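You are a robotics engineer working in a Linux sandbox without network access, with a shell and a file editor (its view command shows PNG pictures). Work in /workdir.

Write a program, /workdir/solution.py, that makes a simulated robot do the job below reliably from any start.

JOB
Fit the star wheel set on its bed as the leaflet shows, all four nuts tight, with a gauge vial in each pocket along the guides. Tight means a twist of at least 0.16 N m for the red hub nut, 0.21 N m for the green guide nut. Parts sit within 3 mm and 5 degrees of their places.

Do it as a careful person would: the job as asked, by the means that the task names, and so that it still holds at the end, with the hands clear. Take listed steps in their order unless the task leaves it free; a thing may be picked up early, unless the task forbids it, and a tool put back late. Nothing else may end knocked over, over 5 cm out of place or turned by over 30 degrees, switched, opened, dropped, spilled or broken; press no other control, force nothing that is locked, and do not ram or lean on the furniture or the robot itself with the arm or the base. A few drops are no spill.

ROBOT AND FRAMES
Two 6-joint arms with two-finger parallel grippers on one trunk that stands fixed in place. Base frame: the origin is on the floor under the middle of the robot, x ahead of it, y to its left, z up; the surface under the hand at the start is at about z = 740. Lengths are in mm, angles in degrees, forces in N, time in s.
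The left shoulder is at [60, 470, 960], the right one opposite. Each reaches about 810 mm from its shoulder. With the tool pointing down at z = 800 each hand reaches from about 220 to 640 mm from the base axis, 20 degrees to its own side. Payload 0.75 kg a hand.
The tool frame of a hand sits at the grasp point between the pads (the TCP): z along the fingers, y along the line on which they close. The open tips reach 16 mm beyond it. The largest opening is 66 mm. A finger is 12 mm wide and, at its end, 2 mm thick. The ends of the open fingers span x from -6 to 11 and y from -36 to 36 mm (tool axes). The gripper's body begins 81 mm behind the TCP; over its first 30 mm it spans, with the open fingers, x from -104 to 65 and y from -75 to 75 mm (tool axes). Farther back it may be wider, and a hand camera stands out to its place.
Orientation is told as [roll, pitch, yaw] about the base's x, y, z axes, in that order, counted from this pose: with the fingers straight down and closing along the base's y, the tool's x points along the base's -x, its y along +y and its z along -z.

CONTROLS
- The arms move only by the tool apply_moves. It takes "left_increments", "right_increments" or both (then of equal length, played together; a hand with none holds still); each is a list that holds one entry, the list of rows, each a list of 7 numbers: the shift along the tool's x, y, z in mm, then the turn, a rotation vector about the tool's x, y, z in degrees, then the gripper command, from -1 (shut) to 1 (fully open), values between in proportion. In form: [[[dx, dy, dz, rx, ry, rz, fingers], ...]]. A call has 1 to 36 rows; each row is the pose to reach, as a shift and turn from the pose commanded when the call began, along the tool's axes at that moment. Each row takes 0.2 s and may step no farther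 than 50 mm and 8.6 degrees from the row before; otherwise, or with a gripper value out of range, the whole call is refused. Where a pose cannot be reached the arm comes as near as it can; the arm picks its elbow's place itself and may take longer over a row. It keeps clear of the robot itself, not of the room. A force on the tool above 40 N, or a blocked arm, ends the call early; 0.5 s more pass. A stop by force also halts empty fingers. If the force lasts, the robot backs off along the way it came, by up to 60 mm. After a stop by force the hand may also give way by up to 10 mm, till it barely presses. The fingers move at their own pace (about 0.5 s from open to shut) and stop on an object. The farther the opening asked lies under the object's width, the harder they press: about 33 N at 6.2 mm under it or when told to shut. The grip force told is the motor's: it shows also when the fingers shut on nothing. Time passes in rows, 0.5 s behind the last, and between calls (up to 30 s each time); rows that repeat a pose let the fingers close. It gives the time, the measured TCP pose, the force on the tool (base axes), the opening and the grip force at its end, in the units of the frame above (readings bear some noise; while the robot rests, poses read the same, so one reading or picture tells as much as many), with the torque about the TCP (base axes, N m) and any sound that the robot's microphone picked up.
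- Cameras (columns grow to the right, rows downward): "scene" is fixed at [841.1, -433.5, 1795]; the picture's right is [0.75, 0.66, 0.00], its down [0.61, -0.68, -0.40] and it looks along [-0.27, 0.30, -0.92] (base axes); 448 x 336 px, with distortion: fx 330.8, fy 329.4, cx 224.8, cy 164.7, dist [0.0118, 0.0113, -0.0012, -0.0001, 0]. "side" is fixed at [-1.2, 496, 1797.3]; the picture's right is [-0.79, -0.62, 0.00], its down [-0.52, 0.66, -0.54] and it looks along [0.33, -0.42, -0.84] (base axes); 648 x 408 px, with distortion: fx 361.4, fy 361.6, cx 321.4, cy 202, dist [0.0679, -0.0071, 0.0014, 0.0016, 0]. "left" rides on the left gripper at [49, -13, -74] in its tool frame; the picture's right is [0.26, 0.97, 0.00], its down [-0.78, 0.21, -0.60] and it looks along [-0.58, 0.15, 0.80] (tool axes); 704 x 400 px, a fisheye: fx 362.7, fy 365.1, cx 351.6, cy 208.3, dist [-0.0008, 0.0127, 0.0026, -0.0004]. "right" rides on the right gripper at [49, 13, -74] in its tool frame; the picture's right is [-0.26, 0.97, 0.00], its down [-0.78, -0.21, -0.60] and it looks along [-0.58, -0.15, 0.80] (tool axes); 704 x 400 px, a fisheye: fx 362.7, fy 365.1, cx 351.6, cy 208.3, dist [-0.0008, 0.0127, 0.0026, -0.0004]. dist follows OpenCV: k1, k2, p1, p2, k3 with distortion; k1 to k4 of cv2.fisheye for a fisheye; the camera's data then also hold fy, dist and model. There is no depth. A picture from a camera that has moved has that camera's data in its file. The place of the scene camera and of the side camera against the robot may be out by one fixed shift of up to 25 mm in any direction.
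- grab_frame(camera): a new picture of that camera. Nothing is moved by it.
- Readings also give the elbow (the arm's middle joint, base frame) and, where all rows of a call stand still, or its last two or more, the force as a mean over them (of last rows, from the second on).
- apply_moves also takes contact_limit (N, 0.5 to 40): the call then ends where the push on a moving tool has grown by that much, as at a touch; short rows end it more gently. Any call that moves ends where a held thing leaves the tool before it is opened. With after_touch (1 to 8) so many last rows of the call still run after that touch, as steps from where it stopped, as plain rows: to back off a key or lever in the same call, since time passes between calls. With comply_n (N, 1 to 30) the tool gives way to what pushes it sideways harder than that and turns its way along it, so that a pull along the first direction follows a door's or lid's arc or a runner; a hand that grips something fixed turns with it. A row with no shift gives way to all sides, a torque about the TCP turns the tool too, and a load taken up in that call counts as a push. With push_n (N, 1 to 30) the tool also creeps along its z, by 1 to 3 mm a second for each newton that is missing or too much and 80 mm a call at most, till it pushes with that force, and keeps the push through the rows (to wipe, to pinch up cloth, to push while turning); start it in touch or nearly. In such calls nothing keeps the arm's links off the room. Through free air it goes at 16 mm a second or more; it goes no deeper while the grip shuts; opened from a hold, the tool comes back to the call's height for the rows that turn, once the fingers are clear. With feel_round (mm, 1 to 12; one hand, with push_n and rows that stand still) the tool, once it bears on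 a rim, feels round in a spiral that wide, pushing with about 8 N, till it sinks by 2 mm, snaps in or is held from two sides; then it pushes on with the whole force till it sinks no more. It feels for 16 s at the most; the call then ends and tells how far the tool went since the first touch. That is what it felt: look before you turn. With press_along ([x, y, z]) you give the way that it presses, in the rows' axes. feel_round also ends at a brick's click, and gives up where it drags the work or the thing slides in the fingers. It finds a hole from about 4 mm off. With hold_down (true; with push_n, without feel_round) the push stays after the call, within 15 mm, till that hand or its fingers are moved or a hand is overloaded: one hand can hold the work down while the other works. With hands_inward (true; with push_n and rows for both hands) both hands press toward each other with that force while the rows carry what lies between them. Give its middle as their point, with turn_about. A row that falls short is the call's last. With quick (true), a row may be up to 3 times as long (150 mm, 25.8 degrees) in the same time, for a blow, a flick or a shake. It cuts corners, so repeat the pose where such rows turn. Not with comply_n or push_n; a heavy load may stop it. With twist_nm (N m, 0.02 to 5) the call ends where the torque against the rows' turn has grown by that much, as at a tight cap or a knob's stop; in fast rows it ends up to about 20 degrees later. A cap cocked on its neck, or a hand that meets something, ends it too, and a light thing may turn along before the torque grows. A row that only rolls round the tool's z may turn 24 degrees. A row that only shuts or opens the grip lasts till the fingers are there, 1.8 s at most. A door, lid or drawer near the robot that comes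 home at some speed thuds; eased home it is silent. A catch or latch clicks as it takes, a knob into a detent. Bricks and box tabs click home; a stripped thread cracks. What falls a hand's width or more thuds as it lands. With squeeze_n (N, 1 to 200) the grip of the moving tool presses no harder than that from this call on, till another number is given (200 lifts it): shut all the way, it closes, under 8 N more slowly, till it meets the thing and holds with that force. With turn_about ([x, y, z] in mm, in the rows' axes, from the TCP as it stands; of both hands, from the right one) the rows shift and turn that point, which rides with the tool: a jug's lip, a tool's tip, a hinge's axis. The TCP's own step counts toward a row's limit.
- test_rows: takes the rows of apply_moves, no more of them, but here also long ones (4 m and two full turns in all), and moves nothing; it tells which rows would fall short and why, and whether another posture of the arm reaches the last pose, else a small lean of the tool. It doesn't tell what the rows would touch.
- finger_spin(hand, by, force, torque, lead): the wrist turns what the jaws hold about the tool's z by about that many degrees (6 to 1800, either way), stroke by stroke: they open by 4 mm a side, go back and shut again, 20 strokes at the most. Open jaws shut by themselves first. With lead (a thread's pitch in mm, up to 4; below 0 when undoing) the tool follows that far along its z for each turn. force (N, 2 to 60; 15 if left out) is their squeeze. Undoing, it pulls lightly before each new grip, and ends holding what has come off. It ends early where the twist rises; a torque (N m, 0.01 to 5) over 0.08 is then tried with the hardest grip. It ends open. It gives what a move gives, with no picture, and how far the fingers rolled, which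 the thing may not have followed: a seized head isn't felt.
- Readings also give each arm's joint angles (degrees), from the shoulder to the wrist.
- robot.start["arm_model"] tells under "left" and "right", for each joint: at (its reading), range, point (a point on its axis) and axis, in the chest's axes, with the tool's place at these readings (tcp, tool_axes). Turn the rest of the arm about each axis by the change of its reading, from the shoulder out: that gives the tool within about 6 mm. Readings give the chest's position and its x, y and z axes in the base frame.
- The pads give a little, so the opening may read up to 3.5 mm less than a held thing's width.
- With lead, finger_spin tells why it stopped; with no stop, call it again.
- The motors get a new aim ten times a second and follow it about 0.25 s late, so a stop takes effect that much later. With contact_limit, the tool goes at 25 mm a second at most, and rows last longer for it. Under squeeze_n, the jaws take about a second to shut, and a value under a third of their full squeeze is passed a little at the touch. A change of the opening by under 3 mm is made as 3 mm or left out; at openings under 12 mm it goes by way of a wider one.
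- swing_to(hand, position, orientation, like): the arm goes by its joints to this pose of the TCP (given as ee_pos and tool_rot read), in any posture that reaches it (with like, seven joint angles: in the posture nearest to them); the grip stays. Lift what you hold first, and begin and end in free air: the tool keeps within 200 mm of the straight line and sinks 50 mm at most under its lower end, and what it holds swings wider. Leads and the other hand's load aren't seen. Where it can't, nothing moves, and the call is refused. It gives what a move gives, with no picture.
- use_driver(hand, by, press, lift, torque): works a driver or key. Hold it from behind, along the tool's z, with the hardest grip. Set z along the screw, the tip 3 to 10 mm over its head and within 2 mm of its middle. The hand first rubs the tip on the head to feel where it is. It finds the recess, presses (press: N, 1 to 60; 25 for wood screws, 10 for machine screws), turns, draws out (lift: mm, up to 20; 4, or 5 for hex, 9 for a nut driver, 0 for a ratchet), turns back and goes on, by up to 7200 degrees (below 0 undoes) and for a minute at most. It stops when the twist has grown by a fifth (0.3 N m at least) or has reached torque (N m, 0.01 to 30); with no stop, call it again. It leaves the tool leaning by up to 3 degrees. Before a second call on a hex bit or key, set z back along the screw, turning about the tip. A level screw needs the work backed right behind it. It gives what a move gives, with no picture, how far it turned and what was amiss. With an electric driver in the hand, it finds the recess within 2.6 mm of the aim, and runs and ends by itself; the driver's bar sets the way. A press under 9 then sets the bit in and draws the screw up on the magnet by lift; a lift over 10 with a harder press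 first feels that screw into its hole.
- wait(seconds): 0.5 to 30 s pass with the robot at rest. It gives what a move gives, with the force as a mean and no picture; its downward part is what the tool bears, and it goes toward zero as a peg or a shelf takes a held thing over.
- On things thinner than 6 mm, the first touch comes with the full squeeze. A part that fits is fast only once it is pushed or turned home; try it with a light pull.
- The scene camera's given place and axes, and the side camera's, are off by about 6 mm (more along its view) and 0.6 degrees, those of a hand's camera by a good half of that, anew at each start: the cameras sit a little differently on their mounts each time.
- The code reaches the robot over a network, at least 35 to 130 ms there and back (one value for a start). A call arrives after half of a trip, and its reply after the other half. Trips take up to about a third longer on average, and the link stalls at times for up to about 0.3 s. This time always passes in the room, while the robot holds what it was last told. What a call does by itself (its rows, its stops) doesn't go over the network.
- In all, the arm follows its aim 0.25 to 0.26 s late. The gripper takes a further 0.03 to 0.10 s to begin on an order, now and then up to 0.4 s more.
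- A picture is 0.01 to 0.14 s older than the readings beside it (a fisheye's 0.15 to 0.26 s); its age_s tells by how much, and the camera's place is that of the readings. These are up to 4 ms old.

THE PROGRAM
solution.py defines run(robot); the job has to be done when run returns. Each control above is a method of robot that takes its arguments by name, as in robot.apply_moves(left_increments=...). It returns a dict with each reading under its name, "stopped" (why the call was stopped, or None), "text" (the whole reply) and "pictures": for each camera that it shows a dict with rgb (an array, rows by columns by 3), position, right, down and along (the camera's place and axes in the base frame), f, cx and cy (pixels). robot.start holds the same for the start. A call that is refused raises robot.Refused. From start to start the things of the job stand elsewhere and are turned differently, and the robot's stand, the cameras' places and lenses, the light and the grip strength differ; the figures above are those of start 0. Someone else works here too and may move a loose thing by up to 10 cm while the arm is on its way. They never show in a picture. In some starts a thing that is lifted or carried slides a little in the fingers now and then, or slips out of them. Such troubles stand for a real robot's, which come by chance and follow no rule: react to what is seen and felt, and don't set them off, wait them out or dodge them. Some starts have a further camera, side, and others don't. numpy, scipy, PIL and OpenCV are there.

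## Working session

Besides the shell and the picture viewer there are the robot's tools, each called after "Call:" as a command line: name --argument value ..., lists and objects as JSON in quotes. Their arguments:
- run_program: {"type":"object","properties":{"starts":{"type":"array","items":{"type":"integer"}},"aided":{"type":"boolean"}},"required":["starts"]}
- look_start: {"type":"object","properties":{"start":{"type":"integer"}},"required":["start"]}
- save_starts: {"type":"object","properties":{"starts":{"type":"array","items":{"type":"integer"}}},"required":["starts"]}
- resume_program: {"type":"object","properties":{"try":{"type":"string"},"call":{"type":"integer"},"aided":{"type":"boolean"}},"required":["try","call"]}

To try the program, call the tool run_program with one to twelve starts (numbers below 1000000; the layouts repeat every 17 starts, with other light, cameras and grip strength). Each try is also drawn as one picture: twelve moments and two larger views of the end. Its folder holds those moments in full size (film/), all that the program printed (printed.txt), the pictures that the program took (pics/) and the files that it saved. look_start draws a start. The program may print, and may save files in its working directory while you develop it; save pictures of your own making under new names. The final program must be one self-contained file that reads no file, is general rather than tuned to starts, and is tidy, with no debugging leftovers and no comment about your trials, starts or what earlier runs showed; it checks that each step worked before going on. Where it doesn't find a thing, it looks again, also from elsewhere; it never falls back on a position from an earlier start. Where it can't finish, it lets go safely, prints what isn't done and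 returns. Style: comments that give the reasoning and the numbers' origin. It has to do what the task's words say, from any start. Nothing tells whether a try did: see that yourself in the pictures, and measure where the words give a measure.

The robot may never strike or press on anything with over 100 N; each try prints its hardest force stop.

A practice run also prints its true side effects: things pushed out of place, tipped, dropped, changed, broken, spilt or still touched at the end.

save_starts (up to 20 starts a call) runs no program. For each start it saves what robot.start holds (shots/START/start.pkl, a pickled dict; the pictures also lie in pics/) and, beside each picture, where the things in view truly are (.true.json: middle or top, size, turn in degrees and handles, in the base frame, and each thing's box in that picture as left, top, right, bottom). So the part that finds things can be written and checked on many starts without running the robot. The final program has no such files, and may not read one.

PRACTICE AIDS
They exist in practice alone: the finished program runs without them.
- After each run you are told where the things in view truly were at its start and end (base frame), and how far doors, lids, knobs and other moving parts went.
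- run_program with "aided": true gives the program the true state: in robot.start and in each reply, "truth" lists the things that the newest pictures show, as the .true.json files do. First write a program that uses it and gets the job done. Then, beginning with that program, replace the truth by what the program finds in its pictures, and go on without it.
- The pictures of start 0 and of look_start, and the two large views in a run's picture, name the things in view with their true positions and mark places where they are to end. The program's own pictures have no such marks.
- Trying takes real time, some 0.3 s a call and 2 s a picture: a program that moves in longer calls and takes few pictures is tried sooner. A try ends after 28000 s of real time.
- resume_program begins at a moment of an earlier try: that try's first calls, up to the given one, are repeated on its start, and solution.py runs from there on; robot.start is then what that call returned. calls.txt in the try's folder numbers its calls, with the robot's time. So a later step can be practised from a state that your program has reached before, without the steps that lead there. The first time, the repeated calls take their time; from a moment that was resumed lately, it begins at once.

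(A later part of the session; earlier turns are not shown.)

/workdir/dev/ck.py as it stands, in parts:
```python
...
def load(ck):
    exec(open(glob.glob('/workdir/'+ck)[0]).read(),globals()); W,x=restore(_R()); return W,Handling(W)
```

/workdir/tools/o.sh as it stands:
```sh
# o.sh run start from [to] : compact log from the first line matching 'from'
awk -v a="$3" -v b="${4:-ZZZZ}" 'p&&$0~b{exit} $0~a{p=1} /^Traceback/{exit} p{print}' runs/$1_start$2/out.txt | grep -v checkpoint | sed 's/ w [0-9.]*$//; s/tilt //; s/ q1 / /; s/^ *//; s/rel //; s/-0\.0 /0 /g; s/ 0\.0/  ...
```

```bash
cd /workdir; cat dev/h.py dev/spy.py dev/y7.py dev/ck.py
```

```text
# ======== development harness ========
import sys,pickle,io,base64,time,traceback,zlib
np.set_printoptions(precision=2,suppress=True,linewidth=220)
OUT=open('out.txt','w',buffering=1)
def say(*a): print(*a,file=OUT)
class Proxy:
    def __init__(s,r,n=0): s.r=r; s.n=n; s.start=r.start; s.Refused=r.Refused; s.last=r.start; s.truth=r.start.get('truth'); s.t=r.start.get('t',0)
    def __getattr__(s,k):
        f=getattr(s.r,k)
        def g(**kw):
            s.n+=1; r=f(**kw); s.last=r; s.truth=r.get('truth',s.truth); s.t=r.get('t',s.t)
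            for key in r:
                if 'sound' in key or 'hear' in key: say('  SOUND',s.n,key,r[key])
            if r.get('stopped'): say('  STOP',s.n,r['stopped'])
            return r
        return g
NAMES={'star wheel':'wheel','curved guide':'guide','gauge vial':'vial','red hub nut':'red nut','green guide nut':'green nut','post spacer':'spacer','shaft collar':'collar'}
def tp(t):
    W=upright(*t['centre'][:2],t['foot_top_z'][0],t['yaw'])
    return W@upright(0,0,0,90)@pose((-42.2,0,0)) if t['name']=='curved guide' else W@upright(0,0,0,30) if 'nut' in t['name'] else W
def truths(robot):
    T=robot.truth or []
    return [t for t in (T['things'] if isinstance(T,dict) else T) if t['name'] in NAMES]
def tnear(W,thing):
    T=[t for t in truths(W.robot) if NAMES[t['name']]==thing.kind.name]
    if not T: return None
    t=min(T,key=lambda t:length(tp(t)[:3,3]-thing.pose()[:3,3])); return (t['centre'],t['foot_top_z'],t['yaw'],t['tilt'])
def snap(W,arm,view,tag,sc=1.5):
    im=cv2.resize(view.rgb[...,::-1],None,fx=sc,fy=sc,interpolation=cv2.INTER_CUBIC).copy(); back=inverse(arm.camera.pose())
    th=[(t.shape,back@t.pose()) for t in W.things]
    for k,(s,f) in enumerate(th):
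        p,_=sighted(view,s,f,[t for j,t in enumerate(th) if j!=k and length(t[1][:3,3]-f[:3,3])<200],400)
        if len(p):
            for u,v in view.pixels(moved(f,p))[::2]: cv2.circle(im,(int(((u+.5)*sc-.5)*16),int(((v+.5)*sc-.5)*16)),10,(255,0,255),-1,cv2.LINE_AA,4)
    cv2.imwrite(f's{W.robot.n:04d}_{tag}.jpg',im[::-1,::-1],[cv2.IMWRITE_JPEG_QUALITY,88])
def _named():
    d={'kind:'+k:v for k,v in KINDS.items()}; d.update({'shape:'+k:v.shape for k,v in KINDS.items()}); return d
def checkpoint(W,name,extra=None):
    W.arms[0].rest(); ids={id(v):k for k,v in _named().items()}; ids[id(W.robot)]='robot'
    class P(pickle.Pickler):
        def persistent_id(s,o): return 'class:'+o.__name__ if isinstance(o,type) and globals().get(o.__name__) is o and o.__module__==World.__module__ else ids.get(id(o))
        def reducer_override(s,o):
            if type(o).__module__==World.__module__ and not isinstance(o,type):
                return (tuple.__new__,(type(o),tuple(o))) if isinstance(o,tuple) else (object.__new__,(type(o),),o.__dict__)
            return NotImplemented
    b=io.BytesIO(); P(b).dump((W,extra)); open(f'ck_{name}_{W.robot.n}.txt','w').write(f"\nCK=({W.robot.n},'{base64.b64encode(zlib.compress(b.getvalue())).decode()}')\n"); say('checkpoint',name,W.robot.n)
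def restore(robot):
    P=Proxy(robot,CK[0]); d=_named(); d['robot']=P
    class U(pickle.Unpickler):
        def persistent_load(s,k): return globals()[k[6:]] if k.startswith('class:') else d[k]
    return U(io.BytesIO(zlib.decompress(base64.b64decode(CK[1])))).load()
def guarded(f):
    def run(robot):
        try: f(robot)
        except Exception: say(traceback.format_exc())
    return run

# ---- logging wrappers
def _wrap(cls,name,before=None,after=None):
    f=getattr(cls,name)
    def g(s,*a,**k):
        if before: before(s,*a,**k)
        r=f(s,*a,**k)
        if after: after(s,r,*a,**k)
        return r
    setattr(cls,name,g)
G={'W':None,'view':None,'log':[],'seat':None}
def desc(st,hold):
    arm,g,way=st.best(hold); T=st.place@way@g
    return f"{arm.side[0]} ({st.place[0,3]:.0f},{st.place[1,3]:.0f}) L{180-tilt_of(T):.0f} a{wrap(azimuth_of(T)-arm.azimuth_to(T[:3,3])):.0f} h{way[2,3]:.0f} t{tilt_of(way):.0f} c{st.costs[hold].min():.1f} q{np.round(arm.reading_for(T)[1:5]).astype(int).tolist()}"
def r1(v): return '['+' '.join('%.1f'%x for x in np.ravel(v))+']'
def flush():
    if G['view']:
        arm,v,n=G['view']; say(f'   look {n}',' | '.join(G['log'])); G['log']=[]; G['view']=None
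        G['snap'](arm,v,n)
def _snap(arm,view,n,sc=1.25):
    W=G['W']; im=cv2.resize(view.rgb[...,::-1],None,fx=sc,fy=sc,interpolation=cv2.INTER_CUBIC).copy(); back=inverse(G['cam'])
    th=[(s,back@f) for s,f in G['poses']]
    for k,(s,f) in enumerate(th):
        if length(f[:3,3])>330: continue
        p,_=sighted(view,s,f,[t for j,t in enumerate(th) if j!=k and length(t[1][:3,3]-f[:3,3])<200],200)
        if len(p):
            for u,v in view.pixels(moved(f,p))[::2]: cv2.circle(im,(int(((u+.5)*sc-.5)*16),int(((v+.5)*sc-.5)*16)),10,(255,0,255),-1,cv2.LINE_AA,4)
    cv2.imwrite(f's{n:04d}.jpg',im[::-1,::-1],[cv2.IMWRITE_JPEG_QUALITY,85])
G['snap']=_snap
def _keep(arm): G['cam']=arm.camera.pose(); G['poses']=[(t.shape,t.pose()) for t in G['W'].things]
def _looked(s,v): G['view']=(s,v,s.robot.n); _keep(s)
_wrap(Arm,'look',lambda s:flush(),_looked)
_match=World.match
def match(s,arm,view,thing,shape=None):
    f,sl=_match(s,arm,view,thing,shape); nm=thing.kind.name.replace(' nut','N') if hasattr(thing,'kind') else 'fingers'
    if f is not None:
        if shape is None and G.get('fits') is not None:
            back=inverse(arm.camera.pose())
            if G.get('lastview') is not view: G['lastview']=view; pickle.dump(('view',s.robot.n,cv2.imencode('.png',view.rgb)[1],np.packbits(view.blind),view.focal,view.centre,view.dist),G['fits'])
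            pickle.dump(('fit',thing.kind.name,thing is arm.held,f.pose,f.support.mean(),[(o.kind.name,back@o.pose()) for o in s.things if o is not thing]),G['fits']); G['fits'].flush()
        d=gap(inverse(inverse(arm.camera.pose())@thing.pose())@f.pose,pose())
        G['log'].append(f'{nm}{"*" if thing is arm.held else ""} {f.support.mean():.2f} n{len(f.support)} x{f.state@f.state:.0f}'+(' '+r1(d) if not getattr(thing,'seat',0) or np.abs(d).max()>1 else ''))
    elif not getattr(thing,'seat',0): G['log'].append(nm+' none')
    return f,sl
World.match=match
_wrap(World,'observe',None,lambda s,r,arm,*a,**k:_keep(arm))
def rel(arm):
    W=G['W']; p=arm.held; seat=G['seat']
    if p is None or seat is None: return ''
    T=inverse(W.bed.pose()@seat.place)@p.pose()
    if length(T[:2,3])>30: return ''
    a=azimuth_of(arm.tool.pose())-yaw_of(W.bed.pose()); R=about(2,-a)
    return f'rel {r1(R@T[:3,3])} tilt {r1((R@T[:3,2])[:2]*57.3)}'+(f' yaw {wrap(yaw_of(T),p.kind.period):.1f}' if p.kind.name in('guide','wheel') else '')
def _played(s,r,*a,**k):
    x=rel(s)
    if x: say(f'     n{s.robot.n}',x,'lag %.2f'%(s.command-s.read)[1],'q1 %.1f'%s.read[1],'f',r1(s.force),'w',s.opening)
_wrap(Arm,'play',lambda *a,**k:flush(),_played)
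_wrap(Arm,'_swing',lambda *a,**k:flush())
def _take(s,route): flush(); say(f'TAKE n{s.world.robot.n} t{s.world.robot.t:.0f} {route.part.kind.name} cost {route.cost:.1f} p{route.prices[route.hold]:.1f}',desc(route.origin,route.hold),'->',desc(route.target,route.hold))
def _taken(s,r,route):
    flush(); arm,grasp,way=route.origin.best(route.hold); p=route.part; A=inverse(p.local); B=grasp; R=about(2,-azimuth_of(B))
    say('  hold err',r1(R@(moved(A,PAD)-moved(B,PAD))),r1(R@gap(A,B)[3:]),'w',arm.opening,'truth',tnear(s.world,p))
_wrap(Handling,'take',_take,_taken)
_wrap(Handling,'relay',lambda s,route:say(f'PUT n{s.world.robot.n} t{s.world.robot.t:.0f}',desc(route.target,route.hold)))
def _thread(s,H,route,seat): flush(); G['seat']=seat; say(f'THREAD n{H.world.robot.n} t{H.world.robot.t:.0f} {seat.name} entry {seat.entry:.1f}',desc(route.goal,route.hold))
def _threaded(s,r): flush(); G['seat']=None; say('  LET GO')
_wrap(Threading,'__init__',_thread); _wrap(Threading,'run',None,_threaded)
_wrap(Threading,'look',None,lambda s,r,give:(flush(),say('       >',rel(s.arm),'top %.1f'%s.height())))
_call0=Arm._call
def _call(s,c,**k):
    before=s.read.copy()
    try: _call0(s,c,**k)
    finally:
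        t=s.robot.last.get('text','')
        if 'out of reach' in t or 'short' in t: say('  SHORT',s.robot.n,[l for l in t.split('\n') if 'reach' in l or 'short' in l])
        if G.get('moves') is not None: pickle.dump((s.robot.n,s.side,before,s.read,s.command,s.held and s.held.kind.name,s.force,s.torque,s.opening,G['seat'] is not None),G['moves']); G['moves'].flush()
Arm._call=_call
G['moves']=open('moves.pkl','wb'); G['fits']=open('fits.pkl','wb')
def tr(W,p):
    t=tnear(W,p); return (t[1][0],t[2]) if t else (0,0)
def w2(T):
    arm=T.arm; a=azimuth_of(arm.tool.pose()); y=tr(T.world,T.nut)[1]
    return f"{r1(T.offset())} a{wrap(a-T.azimuth):.0f} ph{wrap(y-a,60):.0f} y{y:.0f} w{arm.opening} f{(about(2,-a)@arm.force)[0]:.0f} q{arm.read[1]:.1f},{arm.read[3]:.0f},{arm.read[4]:.0f}"
def _tlook(s,r,tool):
    G['log']=[x for x in G['log'] if 'N ' in x and float(x.split()[1])<.6][-1:]; x=' '.join(G['log']); G['log']=[]
    if s.offset()[2]>30: G['snap'](*G['view'])
    G['view']=None; b=tr(s.world,s.nut); say(f'  L{int(s.offset()[2]>30)} n{s.world.robot.n} t{s.world.robot.t:.0f} {b} h {s.height():.1f} ye {wrap(yaw_of(s.nut.pose())-b[1]-30,60):.0f} {r1(s.offset())} {x}')
_wrap(Tightening,'look',None,_tlook)
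_wrap(Tightening,'take_stance',None,lambda s,r,*a:say(f'TIGHT n{s.world.robot.n} {s.nut.kind.name} {s.arm.side} stance',s.stance,r1(s.arm.reading_for(s.tool(s.stance[0]))),tr(s.world,s.nut)))
_wrap(Tightening,'embrace',None,lambda s,r:say('  EMB',w2(s)))
_wrap(Tightening,'run',lambda s:G.update(T=s,y0=tr(s.world,s.nut)[1]),lambda s,r:(G.update(T=None),say(f'  TIGHTENED t{s.world.robot.t:.0f} {s.nut.kind.name} short of stop {wrap(tr(s.world,s.nut)[1]-G["y0"]):.0f}')))
_wrap(Arm,'set_grip',lambda s,o,**k:G.get('T') and s.grip==0 and say('     end',w2(G['T'])),lambda s,r,o,**k:G.get('T') and o==0 and say('     shut',w2(G['T'])))

@contextmanager
def reported():
    try: yield
    except Trouble as e:
        flush(); G['seat']=None; G['T']=None; say('TROUBLE',G['W'].robot.n,e); print('n%d'%G['W'].robot.n,e)
_wrap(World,'lose',lambda s,t:t.kind.name!='collar' and G['log'].append('LOSE '+t.kind.name) if not G.get('spot') else None)
def _spotted(s,r,arm,view):
    G['spot']=False; new=[t for t in s.world.things if t not in G['had']]
    G['log']=G['log'][:G['nlog']]+[f'NEW {t.kind.name} {r1(t.pose()[:2,3])} {yaw_of(t.pose()):.0f} {(tnear(s.world,t) or [0])[0]}' for t in new]; _keep(arm)
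_wrap(Survey,'spot',lambda s,a,v:G.update(spot=True,had=list(s.world.things),nlog=len(G['log'])),_spotted)
_wrap(Job,'get_bearings',None,lambda s,r:(flush(),say('BEARINGS t%.0f'%s.world.robot.t,len(s.world.things),r1(s.world.bed.pose()[:3,3]),'%.1f'%yaw_of(s.world.bed.pose()),[r1(a.joints.offsets) for a in s.world.arms]),checkpoint(s.world,'s0')))
_wrap(Job,'inspect',None,lambda s,r,p,seat,h:(flush(),say('  INSPECT',r1(gap(p.local,seat.place)[:5]))))
_wrap(Job,'check_seat',None,lambda s,r,p,seat:(flush(),say('  SEATED t%.0f'%s.world.robot.t,seat.name,tnear(s.world,p)),'nut' in seat.name and checkpoint(s.world,'on%d'%[x.name for x in seats()].index(seat.name))))
_wrap(Job,'complete',None,lambda s,r,seat:r and checkpoint(s.world,'s%d'%(1+[x.name for x in seats()].index(seat.name))))
_wrap(Job,'review',None,lambda s,r:(flush(),say('REVIEW',[x.name for x in r])))

@guarded
def run(robot):
    if 'CK' in globals():
        W,_=restore(robot); J=Job.__new__(Job); J.world=W; J.handling=Handling(W); J.survey=Survey(J.handling); J.get_bearings=lambda:None
        S=seats(); done={t.seat.name:t for t in W.things if t.seat}
        for s in S:
            if s.name in done: done[s.name].seat=s
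        J.left=S[globals().get('FROM',len(done)):globals().get('TO',16)]
    else: J=Job(Proxy(robot)); J.left=J.left[:globals().get('TO',16)]
    G['W']=J.world; J.run(); flush()
import os,sys,glob
_src=open('/workdir/solution.py').read(); os.chdir('/tmp'); exec(compile(_src,'solution.py','exec'))
class _R: start={}; Refused=Exception
def load(ck):
    exec(open(glob.glob('/workdir/'+ck)[0]).read(),globals()); W,x=restore(_R()); return W,Handling(W)
```

```bash
cd /workdir; for s in 4 7 34 48 45 50 44 37; do echo == $s; grep -E "^THREAD.*middle spacer|^TROUBLE|^BEARINGS" runs/039_start$s/out.txt | cut -c1-220 | head -14; done; grep -E "^THREAD.*spacer" runs/036_start*/out.txt | cut -c1-200
```

```text
== 4
BEARINGS t127 17 [616.0 28.3 752.4] 0.0 ['[0.7 -0.4 0.2 -2.3 -0.4 -0.9]', '[0.4 -0.3 -0.1 -1.1 -1.1 -2.5]']
THREAD n240 t340 the middle spacer entry 38.0 l (704,28) L64 a-4 h28 t12 c10.3 q[71, 38, -34, 9]
TROUBLE 325 the middle spacer does not go on
THREAD n355 t514 the middle spacer entry 38.0 l (704,28) L62 a-2 h24 t4 c7.0 q[71, 38, -9, 10]
TROUBLE 445 the middle spacer does not go on
THREAD n477 t693 the middle spacer entry 38.0 l (704,27) L62 a-5 h28 t8 c8.9 q[71, 36, -22, 13]
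TROUBLE 512 the middle spacer has shifted in the fingers
THREAD n545 t794 the middle spacer entry 38.0 l (704,27) L62 a2 h33 t4 c8.2 q[71, 36, 13, 11]
TROUBLE 645 the middle spacer does not go on
THREAD n675 t980 the middle spacer entry 38.0 l (704,26) L64 a-4 h28 t12 c10.6 q[71, 38, -36, 9]
TROUBLE 755 the middle spacer does not go on
THREAD n787 t1152 the middle spacer entry 38.0 l (704,26) L60 a2 h33 t12 c10.7 q[71, 35, 10, 14]
TROUBLE 862 the middle spacer does not go on
THREAD n896 t1315 the middle spacer entry 38.0 l (704,26) L59 a-1 h33 t8 c8.9 q[71, 33, -2, 18]
== 7
BEARINGS t141 17 [613.5 26.3 752.2] -0.5 ['[-1.1 0.0 -0.4 1.7 -1.2 0.5]', '[-0.7 -0.2 -0.4 0.7 3.0 0.0]']
THREAD n282 t400 the middle spacer entry 38.0 l (702,26) L63 a1 h28 t4 c7.5 q[71, 37, 9, 10]
TROUBLE 360 the middle spacer does not go on
THREAD n391 t569 the middle spacer entry 38.0 l (702,25) L63 a1 h28 t4 c7.6 q[71, 37, 9, 10]
TROUBLE 469 the middle spacer does not go on
THREAD n500 t738 the middle spacer entry 38.0 l (703,24) L64 a-5 h33 t12 c10.4 q[70, 38, -38, 11]
TROUBLE 583 the middle spacer does not go on
THREAD n611 t912 the middle spacer entry 38.0 l (703,24) L65 a-2 h33 t12 c11.0 q[70, 38, -18, 9]
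TROUBLE 684 the middle spacer does not go on
THREAD n712 t1072 the middle spacer entry 38.0 l (703,24) L63 a-5 h28 t4 c8.1 q[71, 37, -34, 11]
TROUBLE 713 the left arm was stopped: stopped in row 20 (left hand): the force on the tool passed its limit at 40 N (the readings are from after the stop); the commanded pose is now the measured one
THREAD n742 t1125 the middle spacer entry 38.0 l (703,23) L64 a-5 h28 t4 c7.7 q[71, 37, -36, 11]
TROUBLE 774 the middle spacer has shifted in the fingers
THREAD n806 t1221 the middle spacer entry 38.0 l (704,23) L63 a1 h33 t4 c7.9 q[71, 37, 9, 11]
== 34
BEARINGS t114 17 [613.8 35.7 752.4] 0.1 ['[-1.5 -0.1 -0.1 6.0 0.2 0.2]', '[0.6 -0.1 -1.0 -1.5 2.3 4.2]']
TROUBLE 133 the guide is not where it was
THREAD n299 t416 the middle spacer entry 38.0 l (702,36) L60 a1 h33 t4 c7.6 q[71, 33, -2, 15]
TROUBLE 372 the middle spacer does not go on
THREAD n402 t587 the middle spacer entry 38.0 l (702,36) L61 a1 h28 t4 c7.3 q[71, 34, 0, 13]
TROUBLE 474 the middle spacer has come off again
THREAD n503 t738 the middle spacer entry 38.0 l (703,35) L60 a-2 h33 t4 c7.9 q[71, 34, -14, 15]
TROUBLE 601 the middle spacer does not go on
THREAD n629 t926 the middle spacer entry 38.0 l (703,35) L60 a1 h33 t4 c7.8 q[71, 34, -3, 15]
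TROUBLE 707 the middle spacer does not go on
THREAD n738 t1099 the middle spacer entry 38.0 l (703,35) L61 a-2 h19 t8 c7.6 q[70, 38, -19, 11]
TROUBLE 765 the left arm was stopped: stopped in row 6 (left hand): the force on the tool passed its limit at 44 N (the readings are from after the stop); the commanded pose is now the measured one
TROUBLE 928 no hand gets a guide there
TROUBLE 1361 the left arm cannot go there: it found no way there; nothing moved
== 48
BEARINGS t130 17 [560.7 26.9 752.5] -0.5 ['[-0.2 -0.1 -0.1 -0.8 -0.2 -2.3]', '[-0.5 -0.4 -0.1 0.6 2.4 -2.4]']
TROUBLE 146 the guide is not where it was
THREAD n273 t381 the middle spacer entry 38.0 l (649,26) L49 a1 h0 t0 c0.8 q[67, 42, 2, 23]
TROUBLE 1275 the vial at 67.5 degrees has shifted in the fingers
TROUBLE 1312 the vial at 67.5 degrees has shifted in the fingers
== 45
BEARINGS t122 17 [612.3 25.6 752.2] -0.4 ['[-0.6 -0.2 -0.2 1.3 1.1 -2.3]', '[0.7 -0.5 -0.5 -3.2 1.5 -1.5]']
THREAD n253 t325 the middle spacer entry 38.0 l (701,25) L57 a1 h28 t4 c6.8 q[71, 33, 4, 18]
TROUBLE 1184 the vial at -22.5 degrees has shifted in the fingers
TROUBLE 1228 the vial at -22.5 degrees has shifted in the fingers
TROUBLE 1278 the vial at -22.5 degrees has shifted in the fingers
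TROUBLE 1324 the vial at -22.5 degrees has shifted in the fingers
TROUBLE 1409 the vial at 67.5 degrees has shifted in the fingers
TROUBLE 1453 the vial at 67.5 degrees has shifted in the fingers
TROUBLE 1497 the vial at 67.5 degrees has shifted in the fingers
TROUBLE 1542 the vial at 67.5 degrees has shifted in the fingers
TROUBLE 1590 the vial at 67.5 degrees has shifted in the fingers
TROUBLE 1645 the vial at 67.5 degrees has shifted in the fingers
TROUBLE 1698 the vial at 67.5 degrees has shifted in the fingers
== 50
BEARINGS t124 17 [614.0 28.8 752.2] 0.1 ['[0.4 -0.3 0.4 -0.9 0.7 3.0]', '[1.1 -0.2 -0.3 -3.3 0.2 3.6]']
THREAD n268 t365 the middle spacer entry 38.0 l (702,29) L61 a-1 h24 t4 c6.9 q[71, 36, -6, 11]
TROUBLE 314 the spacer is not where it was
TROUBLE 743 the left green nut sticks 3 mm above its seat
TROUBLE 751 the left green nut sticks 3 mm above its seat
TROUBLE 787 the left green nut sticks 3 mm above its seat
TROUBLE 795 the left green nut sticks 3 mm above its seat
TROUBLE 830 the left green nut sticks 3 mm above its seat
TROUBLE 838 the left green nut sticks 3 mm above its seat
TROUBLE 871 the left green nut sticks 3 mm above its seat
TROUBLE 879 the left green nut sticks 3 mm above its seat
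TROUBLE 911 the left green nut sticks 3 mm above its seat
TROUBLE 919 the left green nut sticks 3 mm above its seat
TROUBLE 952 the left green nut sticks 3 mm above its seat
== 44
BEARINGS t122 17 [617.1 32.0 752.2] 0.3 ['[0.2 -0.6 0.2 0.2 -0.2 -0.7]', '[0.8 0.1 -0.3 -1.7 -1.5 -0.5]']
THREAD n272 t373 the middle spacer entry 38.0 l (705,33) L60 a-2 h33 t8 c8.8 q[71, 35, -7, 14]
TROUBLE 748 the green nut is not seen on its stud
TROUBLE 770 the left green nut is not seen on its seat
TROUBLE 934 the left green nut sticks 3 mm above its seat
TROUBLE 942 the left green nut sticks 3 mm above its seat
TROUBLE 1212 no green nut is found
TROUBLE 1337 no green nut is found
TROUBLE 1462 no green nut is found
TROUBLE 1587 no green nut is found
TROUBLE 1712 no green nut is found
TROUBLE 1837 no green nut is found
TROUBLE 1962 no green nut is found
== 37
BEARINGS t125 17 [564.3 25.0 752.4] -0.6 ['[0.3 0.0 -0.4 -2.8 -1.0 -0.4]', '[-0.8 -0.3 -0.4 1.3 1.9 1.5]']
THREAD n256 t351 the middle spacer entry 38.0 r (652,24) L61 a1 h9 t0 c4.6 q[71, 39, 6, 8]
TROUBLE 311 the right arm was stopped: stopped in row 4 (right hand): the held thing left the tool; the commanded pose is now the measured one
TROUBLE 393 a place is too far for the right arm
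TROUBLE 395 a place is too far for the right arm
TROUBLE 397 a place is too far for the right arm
TROUBLE 399 a place is too far for the right arm
TROUBLE 401 a place is too far for the right arm
TROUBLE 403 a place is too far for the right arm
TROUBLE 405 a place is too far for the right arm
runs/036_start0/out.txt:THREAD n238 t304 the middle spacer entry 38.0 l (703,30) L61 a1 h28 t4 c7.1 q[71, 35, -1, 13]
runs/036_start0/out.txt:THREAD n320 t413 the left spacer entry 38.0 l (615,118) L19 a2 h0 t4 c1.2 q[61, 42, -6, 57]
runs/036_start0/out.txt:THREAD n368 t473 the right spacer entry 38.0 r (614,-58) L32 a-1 h0 t0 c0.0 q[60, 48, 0, 38]
runs/036_start4/out.txt:THREAD n180 t229 the middle spacer entry 38.0 l (702,30) L60 a-1 h33 t8 c8.7 q[71, 35, -2, 15]
runs/036_start4/out.txt:THREAD n315 t408 the left spacer entry 38.0 l (614,118) L28 a-0 h0 t0 c0.0 q[56, 56, 3, 40]
runs/036_start4/out.txt:THREAD n357 t461 the right spacer entry 38.0 r (614,-58) L31 a-1 h0 t0 c0.1 q[64, 40, 0, 46]
```

```bash
cd /workdir; sh tools/o.sh 039 7 "^THREAD n282" "^TROUBLE 360" | cut -c1-200 | head -90
```

```text
THREAD n282 t400 the middle spacer entry 38.0 l (702,26) L63 a1 h28 t4 c7.5 q[71, 37, 9, 10]
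n283 [-0.5 0.2 69.6] [-3.8 0] lag -0.42 66.1 f [-9.2 6.9 1.3]
look 285 bed 0.54 n46 x1 [-0.3 0.9 -0.8 0.1 0.1 0] | spacer* 0.81 n149 x1 [0 0 0.1 -0.4 -0.3 0]
> [0.3 -0.2 70.7] [-4.2 0.4] top 70.7
n286 [-2.1 0.3 47.3] [-4.0 0.2] lag -0.43 67.9 f [3.0 -2.1 1.7]
look 288 bed 0.61 n223 x1 [0 0 0.3 0 0 0.1] | guide 0.96 n125 x1 | spacer* 0.77 n148 x0 [0.1 0 0 0 0.1 0]
> [-2.2 0.1 46.1] [-3.9 0.2] top 46.1
n289 [-0.7 -0.7 37.1] [-4.2 -0.1] lag -0.30 69.5 f [-7.3 6.4 4.9]
n290 [0.5 -0.8 37.3] [-4.7 0] lag -0.13 69.8 f [-0.4 -0.4 4.2]
n291 [0.4 -0.5 37.3] [-4.5 -0.1] lag 0.11 69.8 f [-5.5 4.9 7.1]
n292 [1.4 0.1 36.7] [-5.3 0] lag -0.14 70.1 f [2.4 -3.6 2.4]
n293 [1.8 0.1 36.1] [-6.0 0] lag -0.18 70.1 f [2.4 -3.0 3.0]
n294 [2.4 0 35.8] [-6.3 0] lag -0.35 70.3 f [0.1 0.3 3.6]
n295 [3.0 -0.5 36.2] [-7.3 0.5] lag -0.35 70.3 f [1.3 -1.7 1.4]
n296 [3.1 -1.0 51.9] [-7.2 0.3] lag -3.31 68.4 f [7.2 -7.0 -4.1]
look 298 bed 0.64 n161 x1 [0 0.6 -0.3 0 0 0.1] | spacer* 0.74 n101 x0 [-0.1 0.1 0 -0.1 0 0]
> [3.1 -1.7 52.1] [-7.2 0.5] top 52.1
n299 [-1.9 -0.3 50.8] [-4.5 -0.1] lag -3.61 67.3 f [7.3 -7.1 -3.0]
look 301 bed 0.63 n209 x1 [0.1 -0.2 0 0 0.1 0.1] | guide 0.98 n71 x0 | spacer* 0.76 n148 x0 [0.3 0 0 0 0.1 0]
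> [-3.1 -0.1 49.8] [-4.0 0.1] top 49.8
n302 [-3.6 0 37.3] [-4.2 0.2] lag -0.06 68.3 f [-7.5 7.2 4.9]
n303 [-0.9 -0.2 37.2] [-4.7 0] lag -0.04 69.3 f [-6.3 6.8 5.2]
n304 [-1.0 -0.2 37.1] [-4.2 -0.2] lag 0.19 69.4 f [-3.3 2.8 4.2]
n305 [0.1 -0.1 37.1] [-4.5 -0.1] lag 0.27 69.7 f [-9.3 8.0 6.1]
n306 [0.2 -0.2 37.0] [-4.3 -0.2] lag 0.11 69.8 f [-5.4 4.2 5.9]
n307 [1.3 0.1 36.6] [-4.9 -0.1] lag -0.18 70.1 f [1.6 -1.1 4.1]
n308 [1.8 0.2 36.1] [-5.5 0.2] lag -0.23 70.2 f [2.8 -2.1 2.0]
n309 [2.2 0.6 35.7] [-6.6 0.4] lag -0.23 70.2 f [2.0 -1.7 1.4]
n310 [2.6 -0.4 35.6] [-6.8 0.3] lag -0.34 70.3 f [-0.5 0.9 1.5]
n311 [3.4 -0.6 36.1] [-7.5 0.3] lag -0.45 70.4 f [-0.3 -1.4 1.8]
n312 [2.6 0.5 34.8] [-5.7 0.3] lag -0.69 70.6 f [-0.3 2.5 1.0]
n313 [2.4 -1.4 49.9] [-5.6 0.2] lag -3.32 68.7 f [8.4 -7.9 -2.8]
look 315 bed 0.62 n177 x0 [0 0.3 -0.5 0 0 0] | spacer* 0.70 n101 x1 [0.4 0 -0.4 -0.1 0.4 0]
> [3.0 -1.8 50.3] [-5.3 0.4] top 50.3
n316 [-4.6 -0.6 50.9] [-4.3 0.2] lag -3.16 66.1 f [7.3 -6.7 -3.5]
look 318 bed 0.59 n213 x0 [0 0.1 -0.1 0 0.1 0] | guide 0.98 n62 x0 | spacer* 0.68 n103 x1 [0.5 0 0 0 0 0]
> [-4.4 -0.5 50.8] [-4.3 0] top 50.8
n319 [-3.5 -0.1 36.8] [-4.4 -0.2] lag -0.63 67.9 f [-6.2 6.5 4.7]
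n320 [-2.7 0.5 36.8] [-4.4 0.2] lag -0.63 68.2 f [-7.1 6.4 3.5]
n321 [-2.5 1.2 36.6] [-4.3 0] lag -0.41 68.4 f [-5.2 6.0 3.7]
n322 [-1.7 0.9 36.7] [-4.3 -0.2] lag -0.19 68.6 f [-7.3 7.5 4.8]
n323 [-1.0 0.4 36.7] [-4.5 -0.1] lag 0.11 68.8 f [-6.4 5.8 6.1]
n324 [0.4 0.2 36.6] [-4.2 0] lag 05 69.5 f [-5.0 6.3 5.4]
n325 [1.0 0.1 36.5] [-4.4 0] lag 0.13 69.7 f [-3.1 3.6 6.2]
n326 [1.0 0.4 36.6] [-4.1 0] lag 0.19 69.8 f [-1.9 1.0 4.9]
n327 [1.6 0.1 36.1] [-4.2 0] lag -0.09 70.0 f [1.3 -1.6 2.1]
n328 [2.8 -0.1 35.1] [-5.2 -0.1] lag -0.36 70.3 f [1.7 -2.3 1.7]
n329 [2.9 0.6 34.9] [-5.8 0.1] lag -0.31 70.3 f [1.1 -0.3 2.4]
n330 [4.0 -0.1 35.6] [-6.5 0] lag -0.45 70.4 f [0.6 -0.9 1.4]
n331 [5.0 -0.5 37.6] [-7.5 0.2] lag -0.39 70.3 f [0.8 -2.2 1.9]
n332 [5.7 -2.8 39.1] [-8.9 0.6] lag -0.30 70.2 f [1.6 -2.1 2.4]
n333 [6.5 -1.5 55.6] [-8.9 0.6] lag -3.45 68.4 f [6.9 -8.3 -4.8]
look 335 bed 0.63 n129 x2 [-0.2 0.9 -0.4 0.1 -0.1 0] | spacer* 0.69 n102 x1 [0.6 0.1 -0.1 0 -0.1 0]
> [7.8 -1.9 55.9] [-9.0 0.8] top 55.9
n336 [-4.7 1.4 50.3] [-4.1 0] lag -3.27 65.6 f [7.5 -6.6 -4.0]
look 338 bed 0.64 n216 x1 [0 -0.3 -0.1 0 0.1 0.1] | guide 0.99 n59 x0 | spacer* 0.64 n102 x0 [0.1 0 0 0.1 0.1 0]
> [-4.9 1.2 50.5] [-4.0 -0.1] top 50.5
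n339 [-4.1 -1.1 36.4] [-4.1 -0.2] lag -0.56 67.5 f [-3.7 4.9 2.6]
n340 [-3.5 -1.1 36.5] [-4.2 0.1] lag -0.37 67.7 f [-3.6 3.1 2.7]
n341 [-2.7 0.8 36.5] [-4.3 0.2] lag -0.09 67.9 f [-5.9 3.6 3.4]
n342 [-1.4 0.5 36.4] [-4.4 0.1] lag -0.00 68.4 f [-6.5 7.6 7.6]
n343 [-1.0 0.4 36.5] [-4.2 0.1] lag 0.19 68.6 f [-6.8 6.9 7.4]
n344 [0 0.4 36.5] [-4.2 0] lag 0.17 69.0 f [-6.8 6.9 7.6]
n345 [1.4 0 36.4] [-4.6 0.1] lag 02 69.4 f [0.1 -0.8 4.3]
n346 [1.7 0.3 36.0] [-4.3 -0.1] lag 06 69.7 f [-7.5 6.0 6.8]
n347 [2.1 0.4 36.0] [-4.3 -0.2] lag 09 69.9 f [-6.3 6.0 5.4]
n348 [2.3 0.3 35.8] [-4.0 -0.1] lag -0.09 70.0 f [-7.1 6.4 4.1]
n349 [3.4 0.8 34.8] [-5.0 0.1] lag -0.37 70.3 f [0.4 -0.5 2.2]
n350 [3.8 0.6 34.5] [-5.7 0.1] lag -0.38 70.3 f [0.8 -1.6 1.9]
look 352 bed 0.60 n182 x4 [0 0.4 0.1 0 -0.3 0.1] | guide 0.82 n257 x2 | spacer* 0.61 n100 x1 [0.8 0 -0.3 0 0.5 0]
> [5.3 0.4 33.9] [-5.1 0.3] top 33.9
n353 [1.9 0.6 35.4] [-4.7 0.2] lag -2.98 69.0 f [5.9 -6.7 -3.4]
look 355 bed 0.64 n202 x1 [0 0.2 -0.4 0 -0.1 0.1] | guide 0.87 n227 x1 | spacer* 0.63 n102 x0 [0.4 0 0 0 -0.1 0]
> [2.6 0.4 35.8] [-4.8 0.2] top 35.8
n356 [4.7 -0.5 35.4] [-4.1 -0.2] lag -0.52 70.1 f [-6.7 7.7 2.5]
n357 [5.5 -0.2 34.6] [-4.9 -0.1] lag -0.47 70.3 f [-0.6 1.0 2.2]
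n358 [5.4 -0.1 51.3] [-4.9 0.2] lag -3.17 68.2 f [7.6 -7.5 -3.0]
look 360 bed 0.61 n158 x1 [-0.7 0.2 -0.1 0.1 0 0] | spacer* 0.66 n147 x0 [-0.4 0 -0.1 0 -0.2 0]
> [5.5 0.3 51.3] [-5.2 0.2] top 51.3
```

```bash
cd /workdir; sh tools/o.sh 039 45 "^THREAD n253" "LET GO" | cut -c1-200 | head -70; diff <(cat old/src_036/9[02]*) <(cat src/90* src/92*) | head -150
```

```text
THREAD n253 t325 the middle spacer entry 38.0 l (701,25) L57 a1 h28 t4 c6.8 q[71, 33, 4, 18]
n254 [1.2 1.0 71.9] [-4.2 -0.1] lag -0.82 66.8 f [-8.0 6.4 1.4]
look 256 bed 0.49 n40 x1 [-0.8 0.1 -1.0 0 0.1 0] | spacer* 0.72 n152 x0 [-0.1 0 0 -0.2 0.9 0]
> [1.4 1.0 71.8] [-3.3 0.2] top 71.8
n257 [-1.9 -0.2 46.0] [-3.6 0.3] lag -0.87 67.7 f [-2.8 2.2 1.5]
look 259 bed 0.66 n259 x1 [-0.7 0.3 -0.4 0.1 0.2 0] | guide 0.91 n173 x2 | spacer* 0.72 n152 x0 [0 0 0 -0.1 -0.2 0]
> [-1.8 0 41.3] [-4.0 0.1] top 41.3
n260 [0.2 -0.5 38.9] [-4.6 0.3] lag -0.56 68.8 f [-1.5 1.4 1.4]
n261 [0.3 0.2 36.4] [-4.3 0] lag -0.57 69.3 f [-3.1 2.8 2.4]
n262 [0.6 0.2 36.1] [-4.4 -0.1] lag -0.36 69.4 f [-6.3 5.3 2.3]
n263 [0.7 0.4 35.1] [-4.0 0.2] lag -0.23 69.8 f [-6.5 4.3 1.3]
n264 [1.1 0.1 32.3] [-4.0 -0.4] lag -0.37 70.3 f [-5.8 4.5 2.0]
look 266 bed 0.67 n184 x0 [-0.1 -0.1 0.1 -0.1 0 0.1] | guide 0.81 n290 x10 | spacer* 0.74 n151 x1 [0.5 0 0.1 -0.1 -1.4 0]
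> [2.2 0.1 32.5] [-5.4 -0.3] top 32.5
n267 [1.1 0.1 28.7] [-5.3 0.1] lag -0.40 70.4 f [6.3 -5.2 3.5]
look 269 bed 0.61 n175 x5 [-0.4 0 0.3 -0.2 -0.1 0] | guide 0.85 n359 x10 | spacer* 0.74 n153 x4 [0.8 0 0.2 0 -1.9 0]
> [2.2 0.4 28.5] [-6.9 0.1] top 28.5
7,13c7
< RESTING = np.array([1.5, 1.5, 0.3, 0.1, 0.1, 3.0])  # how unsure a part is that was left on the table
< SEATED = np.array([0.4, 0.4, 0.4, 0.3, 0.3, 0.5])  # the holes have half a millimetre of play
< 
< 
< def unsure(kind, sigma):
<     """A round part's turn about its axis can't be seen, and so isn't doubted."""
<     return np.array(sigma) * [1, 1, 1, 1, 1, 1 if kind.period else 0.01]
---
> RESTING = np.array([2.0, 2.0, 0.3, 0.1, 0.1, 3.0])  # how unsure a part is that was left on the table
57,63c51,62
<     def see(self, arm, *things):
<         """Takes a picture and corrects the belief by these things; gives those that it shows."""
<         view = arm.look()
<         return [thing for thing in things if self.world.observe(arm, view, thing)]
< 
<     def stack(self):
<         return [self.world.bed] + [thing for thing in self.world.things if thing.fitted]
---
>     def face(self, arm, point, distance=110.0, lean=20, swivel=0.0):
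>         """Points the camera at a point, leaning no more than it takes to get there."""
>         for lean in range(lean, 58, 6):
>             away = max(distance, (CLEAR + 25 - point[2]) / heading(lean)[0])
>             # This far ahead of the fingers' line lies the middle of what they leave of the picture.
>             tool = tool_for((33 - 0.3 * away, 0, away), point, arm.azimuth_to(point) + swivel, lean)
>             if strain(arm.reading_for(tool)) < 1:
>                 break
>         self.clear_for(arm)
>         self.travel(arm, tool)
>         if arm.grip < OPEN and not arm.held:
>             arm.set_grip(OPEN)
66c65
<         """Looks at some things and at the held part, which may have slid by about slip mm."""
---
>         """Looks at some things, and tells whether the held part is seen; it may have slid by slip mm."""
68c67
<         if abs(arm.opening - part.kind.width) > 5:
---
>         if not arm.holds():
72c71,72
<         grasp = inverse(part.local)
---
>         # The pads leave it free to slide between them and to tip about the closing line.
>         grasp, play = inverse(part.local), unsure(part.kind, (1, 0.1, 1, 0.3, 2, 0.5))
74,79c74,81
<         for size in (slip, 4.0):
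<             # The pads leave it free to slide between them and to tip about the closing line.
<             part.doubt(unsure(part.kind, size * np.array([1, 0.1, 1, 0.3, 2, 0.5])), pivot=pivot)
<             if self.world.observe(arm, view, part):
<                 return
<         raise Trouble(f"the {part.kind.name} does not lie in the fingers as it should")
---
>         part.doubt(slip * play, pivot=pivot)
>         share = self.world.observe(arm, view, part, max(0.5, 0.85 * part.share))
>         if not share:
>             part.doubt(3 * play, pivot=pivot)
>             tips = [pivot @ pose(axes=about(1, tip)) @ inverse(pivot) for tip in (0, 7, -7, 15, -15, 25, -25)]
>             share = self.world.observe(arm, view, part, 0.5, tips)
>         part.share = share or part.share
>         return bool(share)
82c84
<         part, kind = route.part, route.part.kind
---
>         world, part, kind = self.world, route.part, route.part.kind
90c92,93
<         for approach, doubt in ((afar, 2.0), (close_by, 0.3)):
---
>         seen = False
>         for approach in (afar, close_by):
92,93c95,99
<             part.doubt(unsure(kind, doubt * np.array([1, 1, 0, 0, 0, 1])))
<             if not self.see(arm, part):
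---
>             part.doubt(unsure(kind, (0.3 if seen else 2.0) * np.array([1, 1, 0, 0, 0, 1])))
>             share = world.observe(arm, arm.look(), part)
>             if share == 0 or not (share or seen or approach is afar):
>                 if part.parent is None:
>                     world.lose(part)
94a101
>             seen = bool(share)
98d104
<         arm.set_grip(0, squeeze_n=200)
100,102c106,109
<         place = part.pose()
<         aside = moved(inverse(arm.tool.pose()), goal()[:3, 3])[1]
<         part.put(arm.tool, shifted(place, -aside * arm.tool.pose()[:3, 1]), unsure(kind, (0.3, 0.3, 0.3, 0.3, 0.3, 2)))
---
>         tool, place = arm.tool.pose(), part.pose() @ way
>         aside = moved(inverse(tool), goal()[:3, 3])[1]
>         part.source, part.share = None if part.parent else tool, 0.7
>         world.enter(part, arm.tool, shifted(place, -aside * tool[:3, 1]), (0.3, 0.3, 0.3, 0.3, 0.3, 2))
103a111
>         arm.set_grip(0, squeeze_n=200)
105c113,114
<         self.see_held(arm, slip=1.5)
---
>         if not self.see_held(arm, slip=1.5):
>             raise Trouble(f"the {kind.name} does not lie in the fingers as it should")
108,111c117,120
<         """Takes the empty hand up until it is clear of everything."""
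<         tool = arm.tool.pose()
<         if tool[2, 3] < CLEAR + 15:
<             arm.glide(shifted(tool, (CLEAR + 25 - tool[2, 3]) * Z), step=15)
---
>         """Takes the hand straight up until it, and what it holds, is clear of everything."""
>         low = min(frame.pose()[2, 3] for frame in (arm.tool, arm.held) if frame) - (0 if arm.held else 25)
>         if low < CLEAR - 10:
>             arm.glide(shifted(arm.tool.pose(), (CLEAR - low) * Z), step=15)
114c123,124
<         part = arm.held
---
>         part, arm.held = arm.held, None
>         self.world.enter(part, parent, place, sigma)
116,117d125
<         arm.held = None
<         part.put(parent, place, unsure(part.kind, sigma))
120,128c128,130
<     def inspect(self, arm, point, *things):
<         """Looks at a point from as steeply above as the arm gets; gives those things that it sees."""
<         for lean in (20, 30, 38, 44, 50, 55):
<             back = max(110, (CLEAR + 25 - point[2]) / heading(lean)[0])
<             tool = tool_for(back * Z, point, arm.azimuth_to(point), lean)
<             if strain(arm.reading_for(tool)) < 1:
<                 break
<         self.travel(arm, tool)
<         return self.see(arm, *things)
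---
>     def set_down(self, arm, aim):
>         """Leaves the held part on the table; aim gives the tool's pose there, but for its height."""
>         part = arm.held
130,133c132,136
<     def put_down(self, route):
<         arm, grasp, way = route.target.best(route.hold)
<         part, place = arm.held, route.target.place @ way
<         self.go_over(arm, place @ grasp, place)
---
>         def goal(height):
>             lowest = moved(aim() @ part.local, part.shape.edges[:, :3])[:, 2].min()
>             return shifted(aim(), (TABLE + height - lowest) * Z)
> 
>         self.go_over(arm, goal(0), pose(TABLE * Z))
135c138
<         arm.glide(shifted(place @ inverse(part.local), 12 * Z), step=15)
---
>         arm.glide(goal(12), step=15)
137c140
<         arm.glide(shifted(place @ inverse(part.local), -2.5 * Z), step=3, fine=True)
---
>         arm.glide(goal(-2.5), step=3, fine=True)
139a143,149
```

```bash
cd /workdir; cat tools/v.py; python tools/v.py /tmp/a.png 0.9 2 runs/039_start7/s0288.jpg runs/039_start7/s0301.jpg runs/039_start7/s0352.jpg runs/039_start7/s0355.jpg
```

```text
import sys,cv2,numpy as np
# usage: v.py out scale cols files...  (hand pictures are turned upright)
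out,sc,cols=sys.argv[1],float(sys.argv[2]),int(sys.argv[3])
ims=[]
for f in sys.argv[4:]:
    crop=None
    if '@' in f: f,c=f.split('@'); crop=[int(x) for x in c.split(',')]
    im=cv2.imread(f)
    if im.shape[:2]==(400,704): im=im[::-1,::-1]
    if crop: im=im[crop[1]:crop[3],crop[0]:crop[2]]
    im=cv2.resize(im,None,fx=sc,fy=sc,interpolation=cv2.INTER_CUBIC).copy()
    cv2.putText(im,f.split('/')[-1],(5,15),0,0.5,(0,255,255),1)
    ims.append(im)
h=max(i.shape[0] for i in ims); w=max(i.shape[1] for i in ims)
ims=[cv2.copyMakeBorder(i,0,h-i.shape[0],0,w-i.shape[1],0) for i in ims]
while len(ims)%cols: ims.append(ims[0]*0)
cv2.imwrite(out,np.vstack([np.hstack(ims[i:i+cols]) for i in range(0,len(ims),cols)]))
```

View /tmp/a.png

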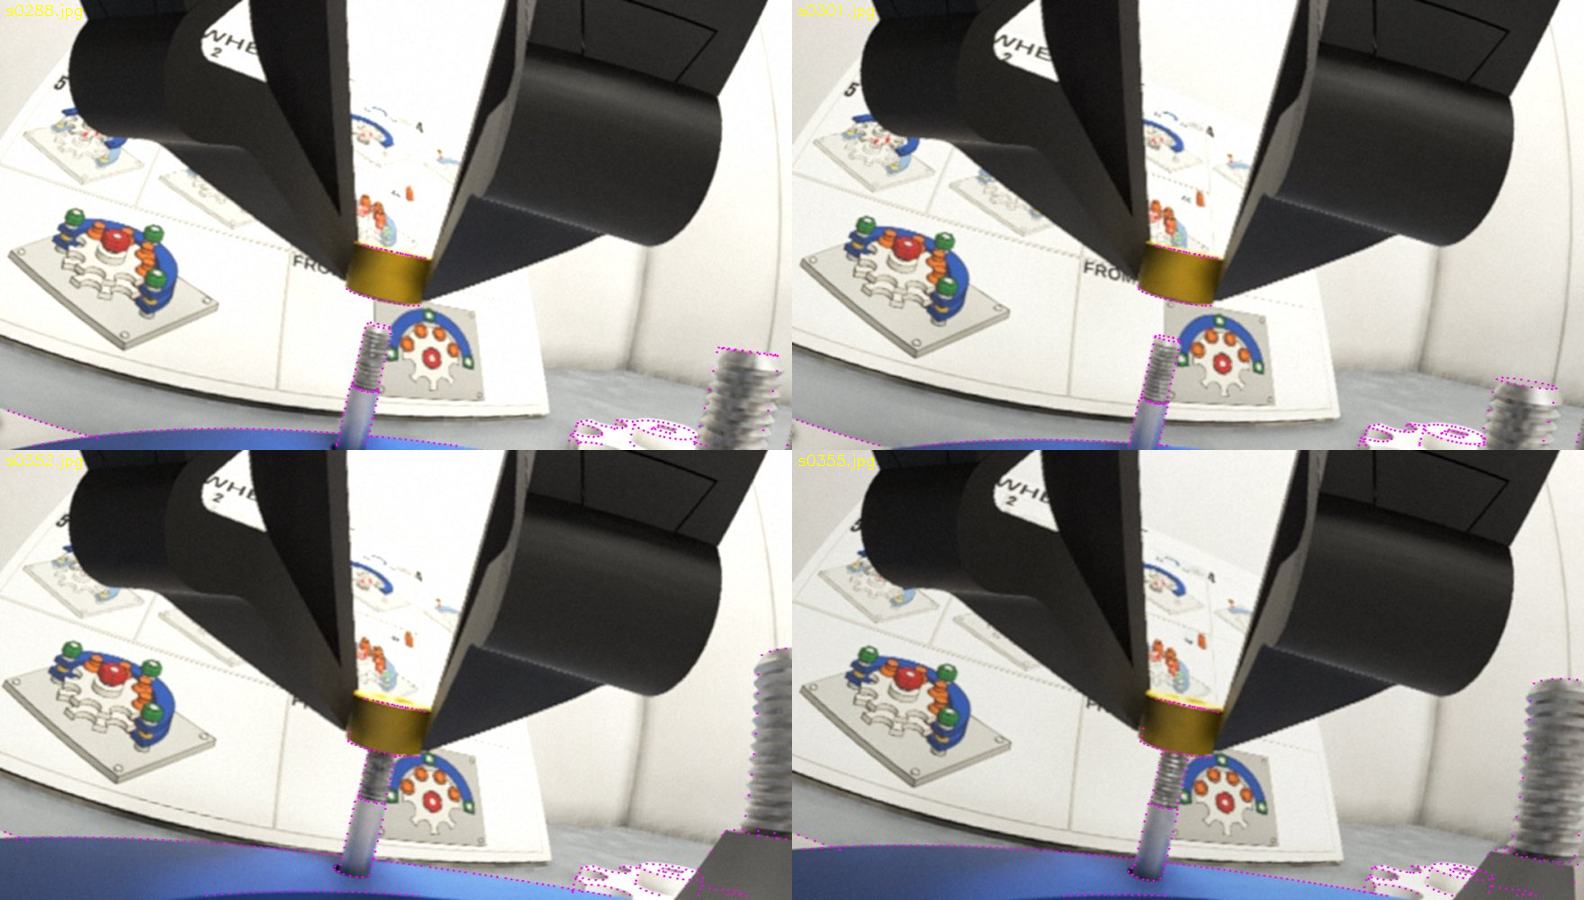

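```bash
cd /workdir; ls runs/039_start7 | grep -v "^s0" | head -40; ls runs/039_start7/pics | head; grep -n "hold err" runs/039_start7/out.txt | head -12 | cut -c1-200; python - <<'E'
import json,glob
f=glob.glob('shots/*/pics/*scene*.true.json')[0]; d=json.load(open(f)); print(str(d)[:900])
E
```

```text
calls.txt
ck_s0_87.txt
ck_s1_136.txt
ck_s2_185.txt
ck_s3_236.txt
film
film.png
fits.pkl
moves.pkl
out.txt
pics
printed.txt
solution.py
000_left.json
000_left.png
000_right.json
000_right.png
000_scene.json
000_scene.png
000_side.json
000_side.png
005_left.json
005_left.png
35:  hold err [0.2 -0.2 -1.4] [0.1 -0.1 0.1] w 40.3 truth ([338.0, 1.0, 851.0], [845.0, 858.0], 160.0, 1)
69:  hold err [0.6 0.1 -0.6] [0.3 -0.3 2.4] w 26.3 truth ([721.0, 291.0, 850.0], [844.0, 855.0], -98.0, 0)
105:  hold err [0.7 0.2 -0.3] [0.0 0.1 -0.1] w 43.2 truth ([649.0, -383.0, 852.0], [841.0, 864.0], -4.0, 0)
142:  hold err [-1.8 0.4 -1.0] [-0.2 -2.5 -0.1] w 18.2 truth ([498.0, -423.0, 848.0], [842.0, 854.0], 153.0, 0)
150:  hold err [-1.4 -0.3 -1.2] [0.4 -1.2 -0.0] w 19.0 truth ([341.0, 17.0, 850.0], [844.0, 856.0], -153.0, 0)
237:  hold err [-1.1 -0.4 -1.4] [0.2 -1.3 0.0] w 18.7 truth ([344.0, 17.0, 853.0], [847.0, 859.0], -156.0, 0)
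324:  hold err [-0.5 -0.4 -1.6] [0.0 1.8 0.1] w 19.0 truth ([349.0, 13.0, 853.0], [847.0, 859.0], -165.0, 0)
416:  hold err [0.1 -0.3 0.5] [-0.1 1.5 -0.0] w 18.5 truth ([353.0, 11.0, 853.0], [847.0, 859.0], -172.0, 0)
498:  hold err [-1.6 -0.3 -0.8] [0.1 -1.4 0.1] w 18.7 truth ([353.0, 11.0, 852.0], [846.0, 858.0], -170.0, 0)
508:  hold err [-0.5 -0.3 -0.1] [0.1 -2.0 -0.0] w 19.0 truth ([354.0, 10.0, 853.0], [847.0, 859.0], -171.0, 0)
548:  hold err [-1.8 -0.4 -1.6] [0.6 -5.4 -0.1] w 18.7 truth ([354.0, 9.0, 855.0], [849.0, 861.0], 179.0, 1)
{'time_s': 0.0, 'things': [{'name': 'shaft collar', 'centre': [350.0, -188.0, 746.0], 'size': [42.0, 40.0, 12.0], 'yaw': -24.0, 'tilt': 0, 'foot_top_z': [740.0, 752.0], 'box': [254, 142, 265, 153]}, {'name': 'star wheel', 'centre': [615.0, -187.0, 751.0], 'size': [127.0, 127.0, 22.0], 'yaw': -76.0, 'tilt': 0, 'foot_top_z': [740.0, 762.0], 'box': [186, 105, 216, 134]}, {'name': 'curved guide', 'centre': [490.0, 297.0, 745.0], 'size': [199.0, 115.0, 10.0], 'yaw': -86.0, 'tilt': 0, 'foot_top_z': [740.0, 750.0], 'box': [147, 219, 191, 276]}, {'name': 'star wheel', 'centre': [674.0, -350.0, 751.0], 'size': [127.0, 127.0, 22.0], 'yaw': 1.0, 'tilt': 0, 'foot_top_z': [740.0, 762.0], 'box': [193, 69, 222, 96]}, {'name': 'curved guide', 'centre': [667.0, 314.0, 745.0], 'size': [199.0, 115.0, 10.0], 'yaw': -92.0, 'tilt': 0, 'foot_top_z': [740.0, 750.0], 'box': [103, 202, 150, 256]}, {'name': 'post 
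```

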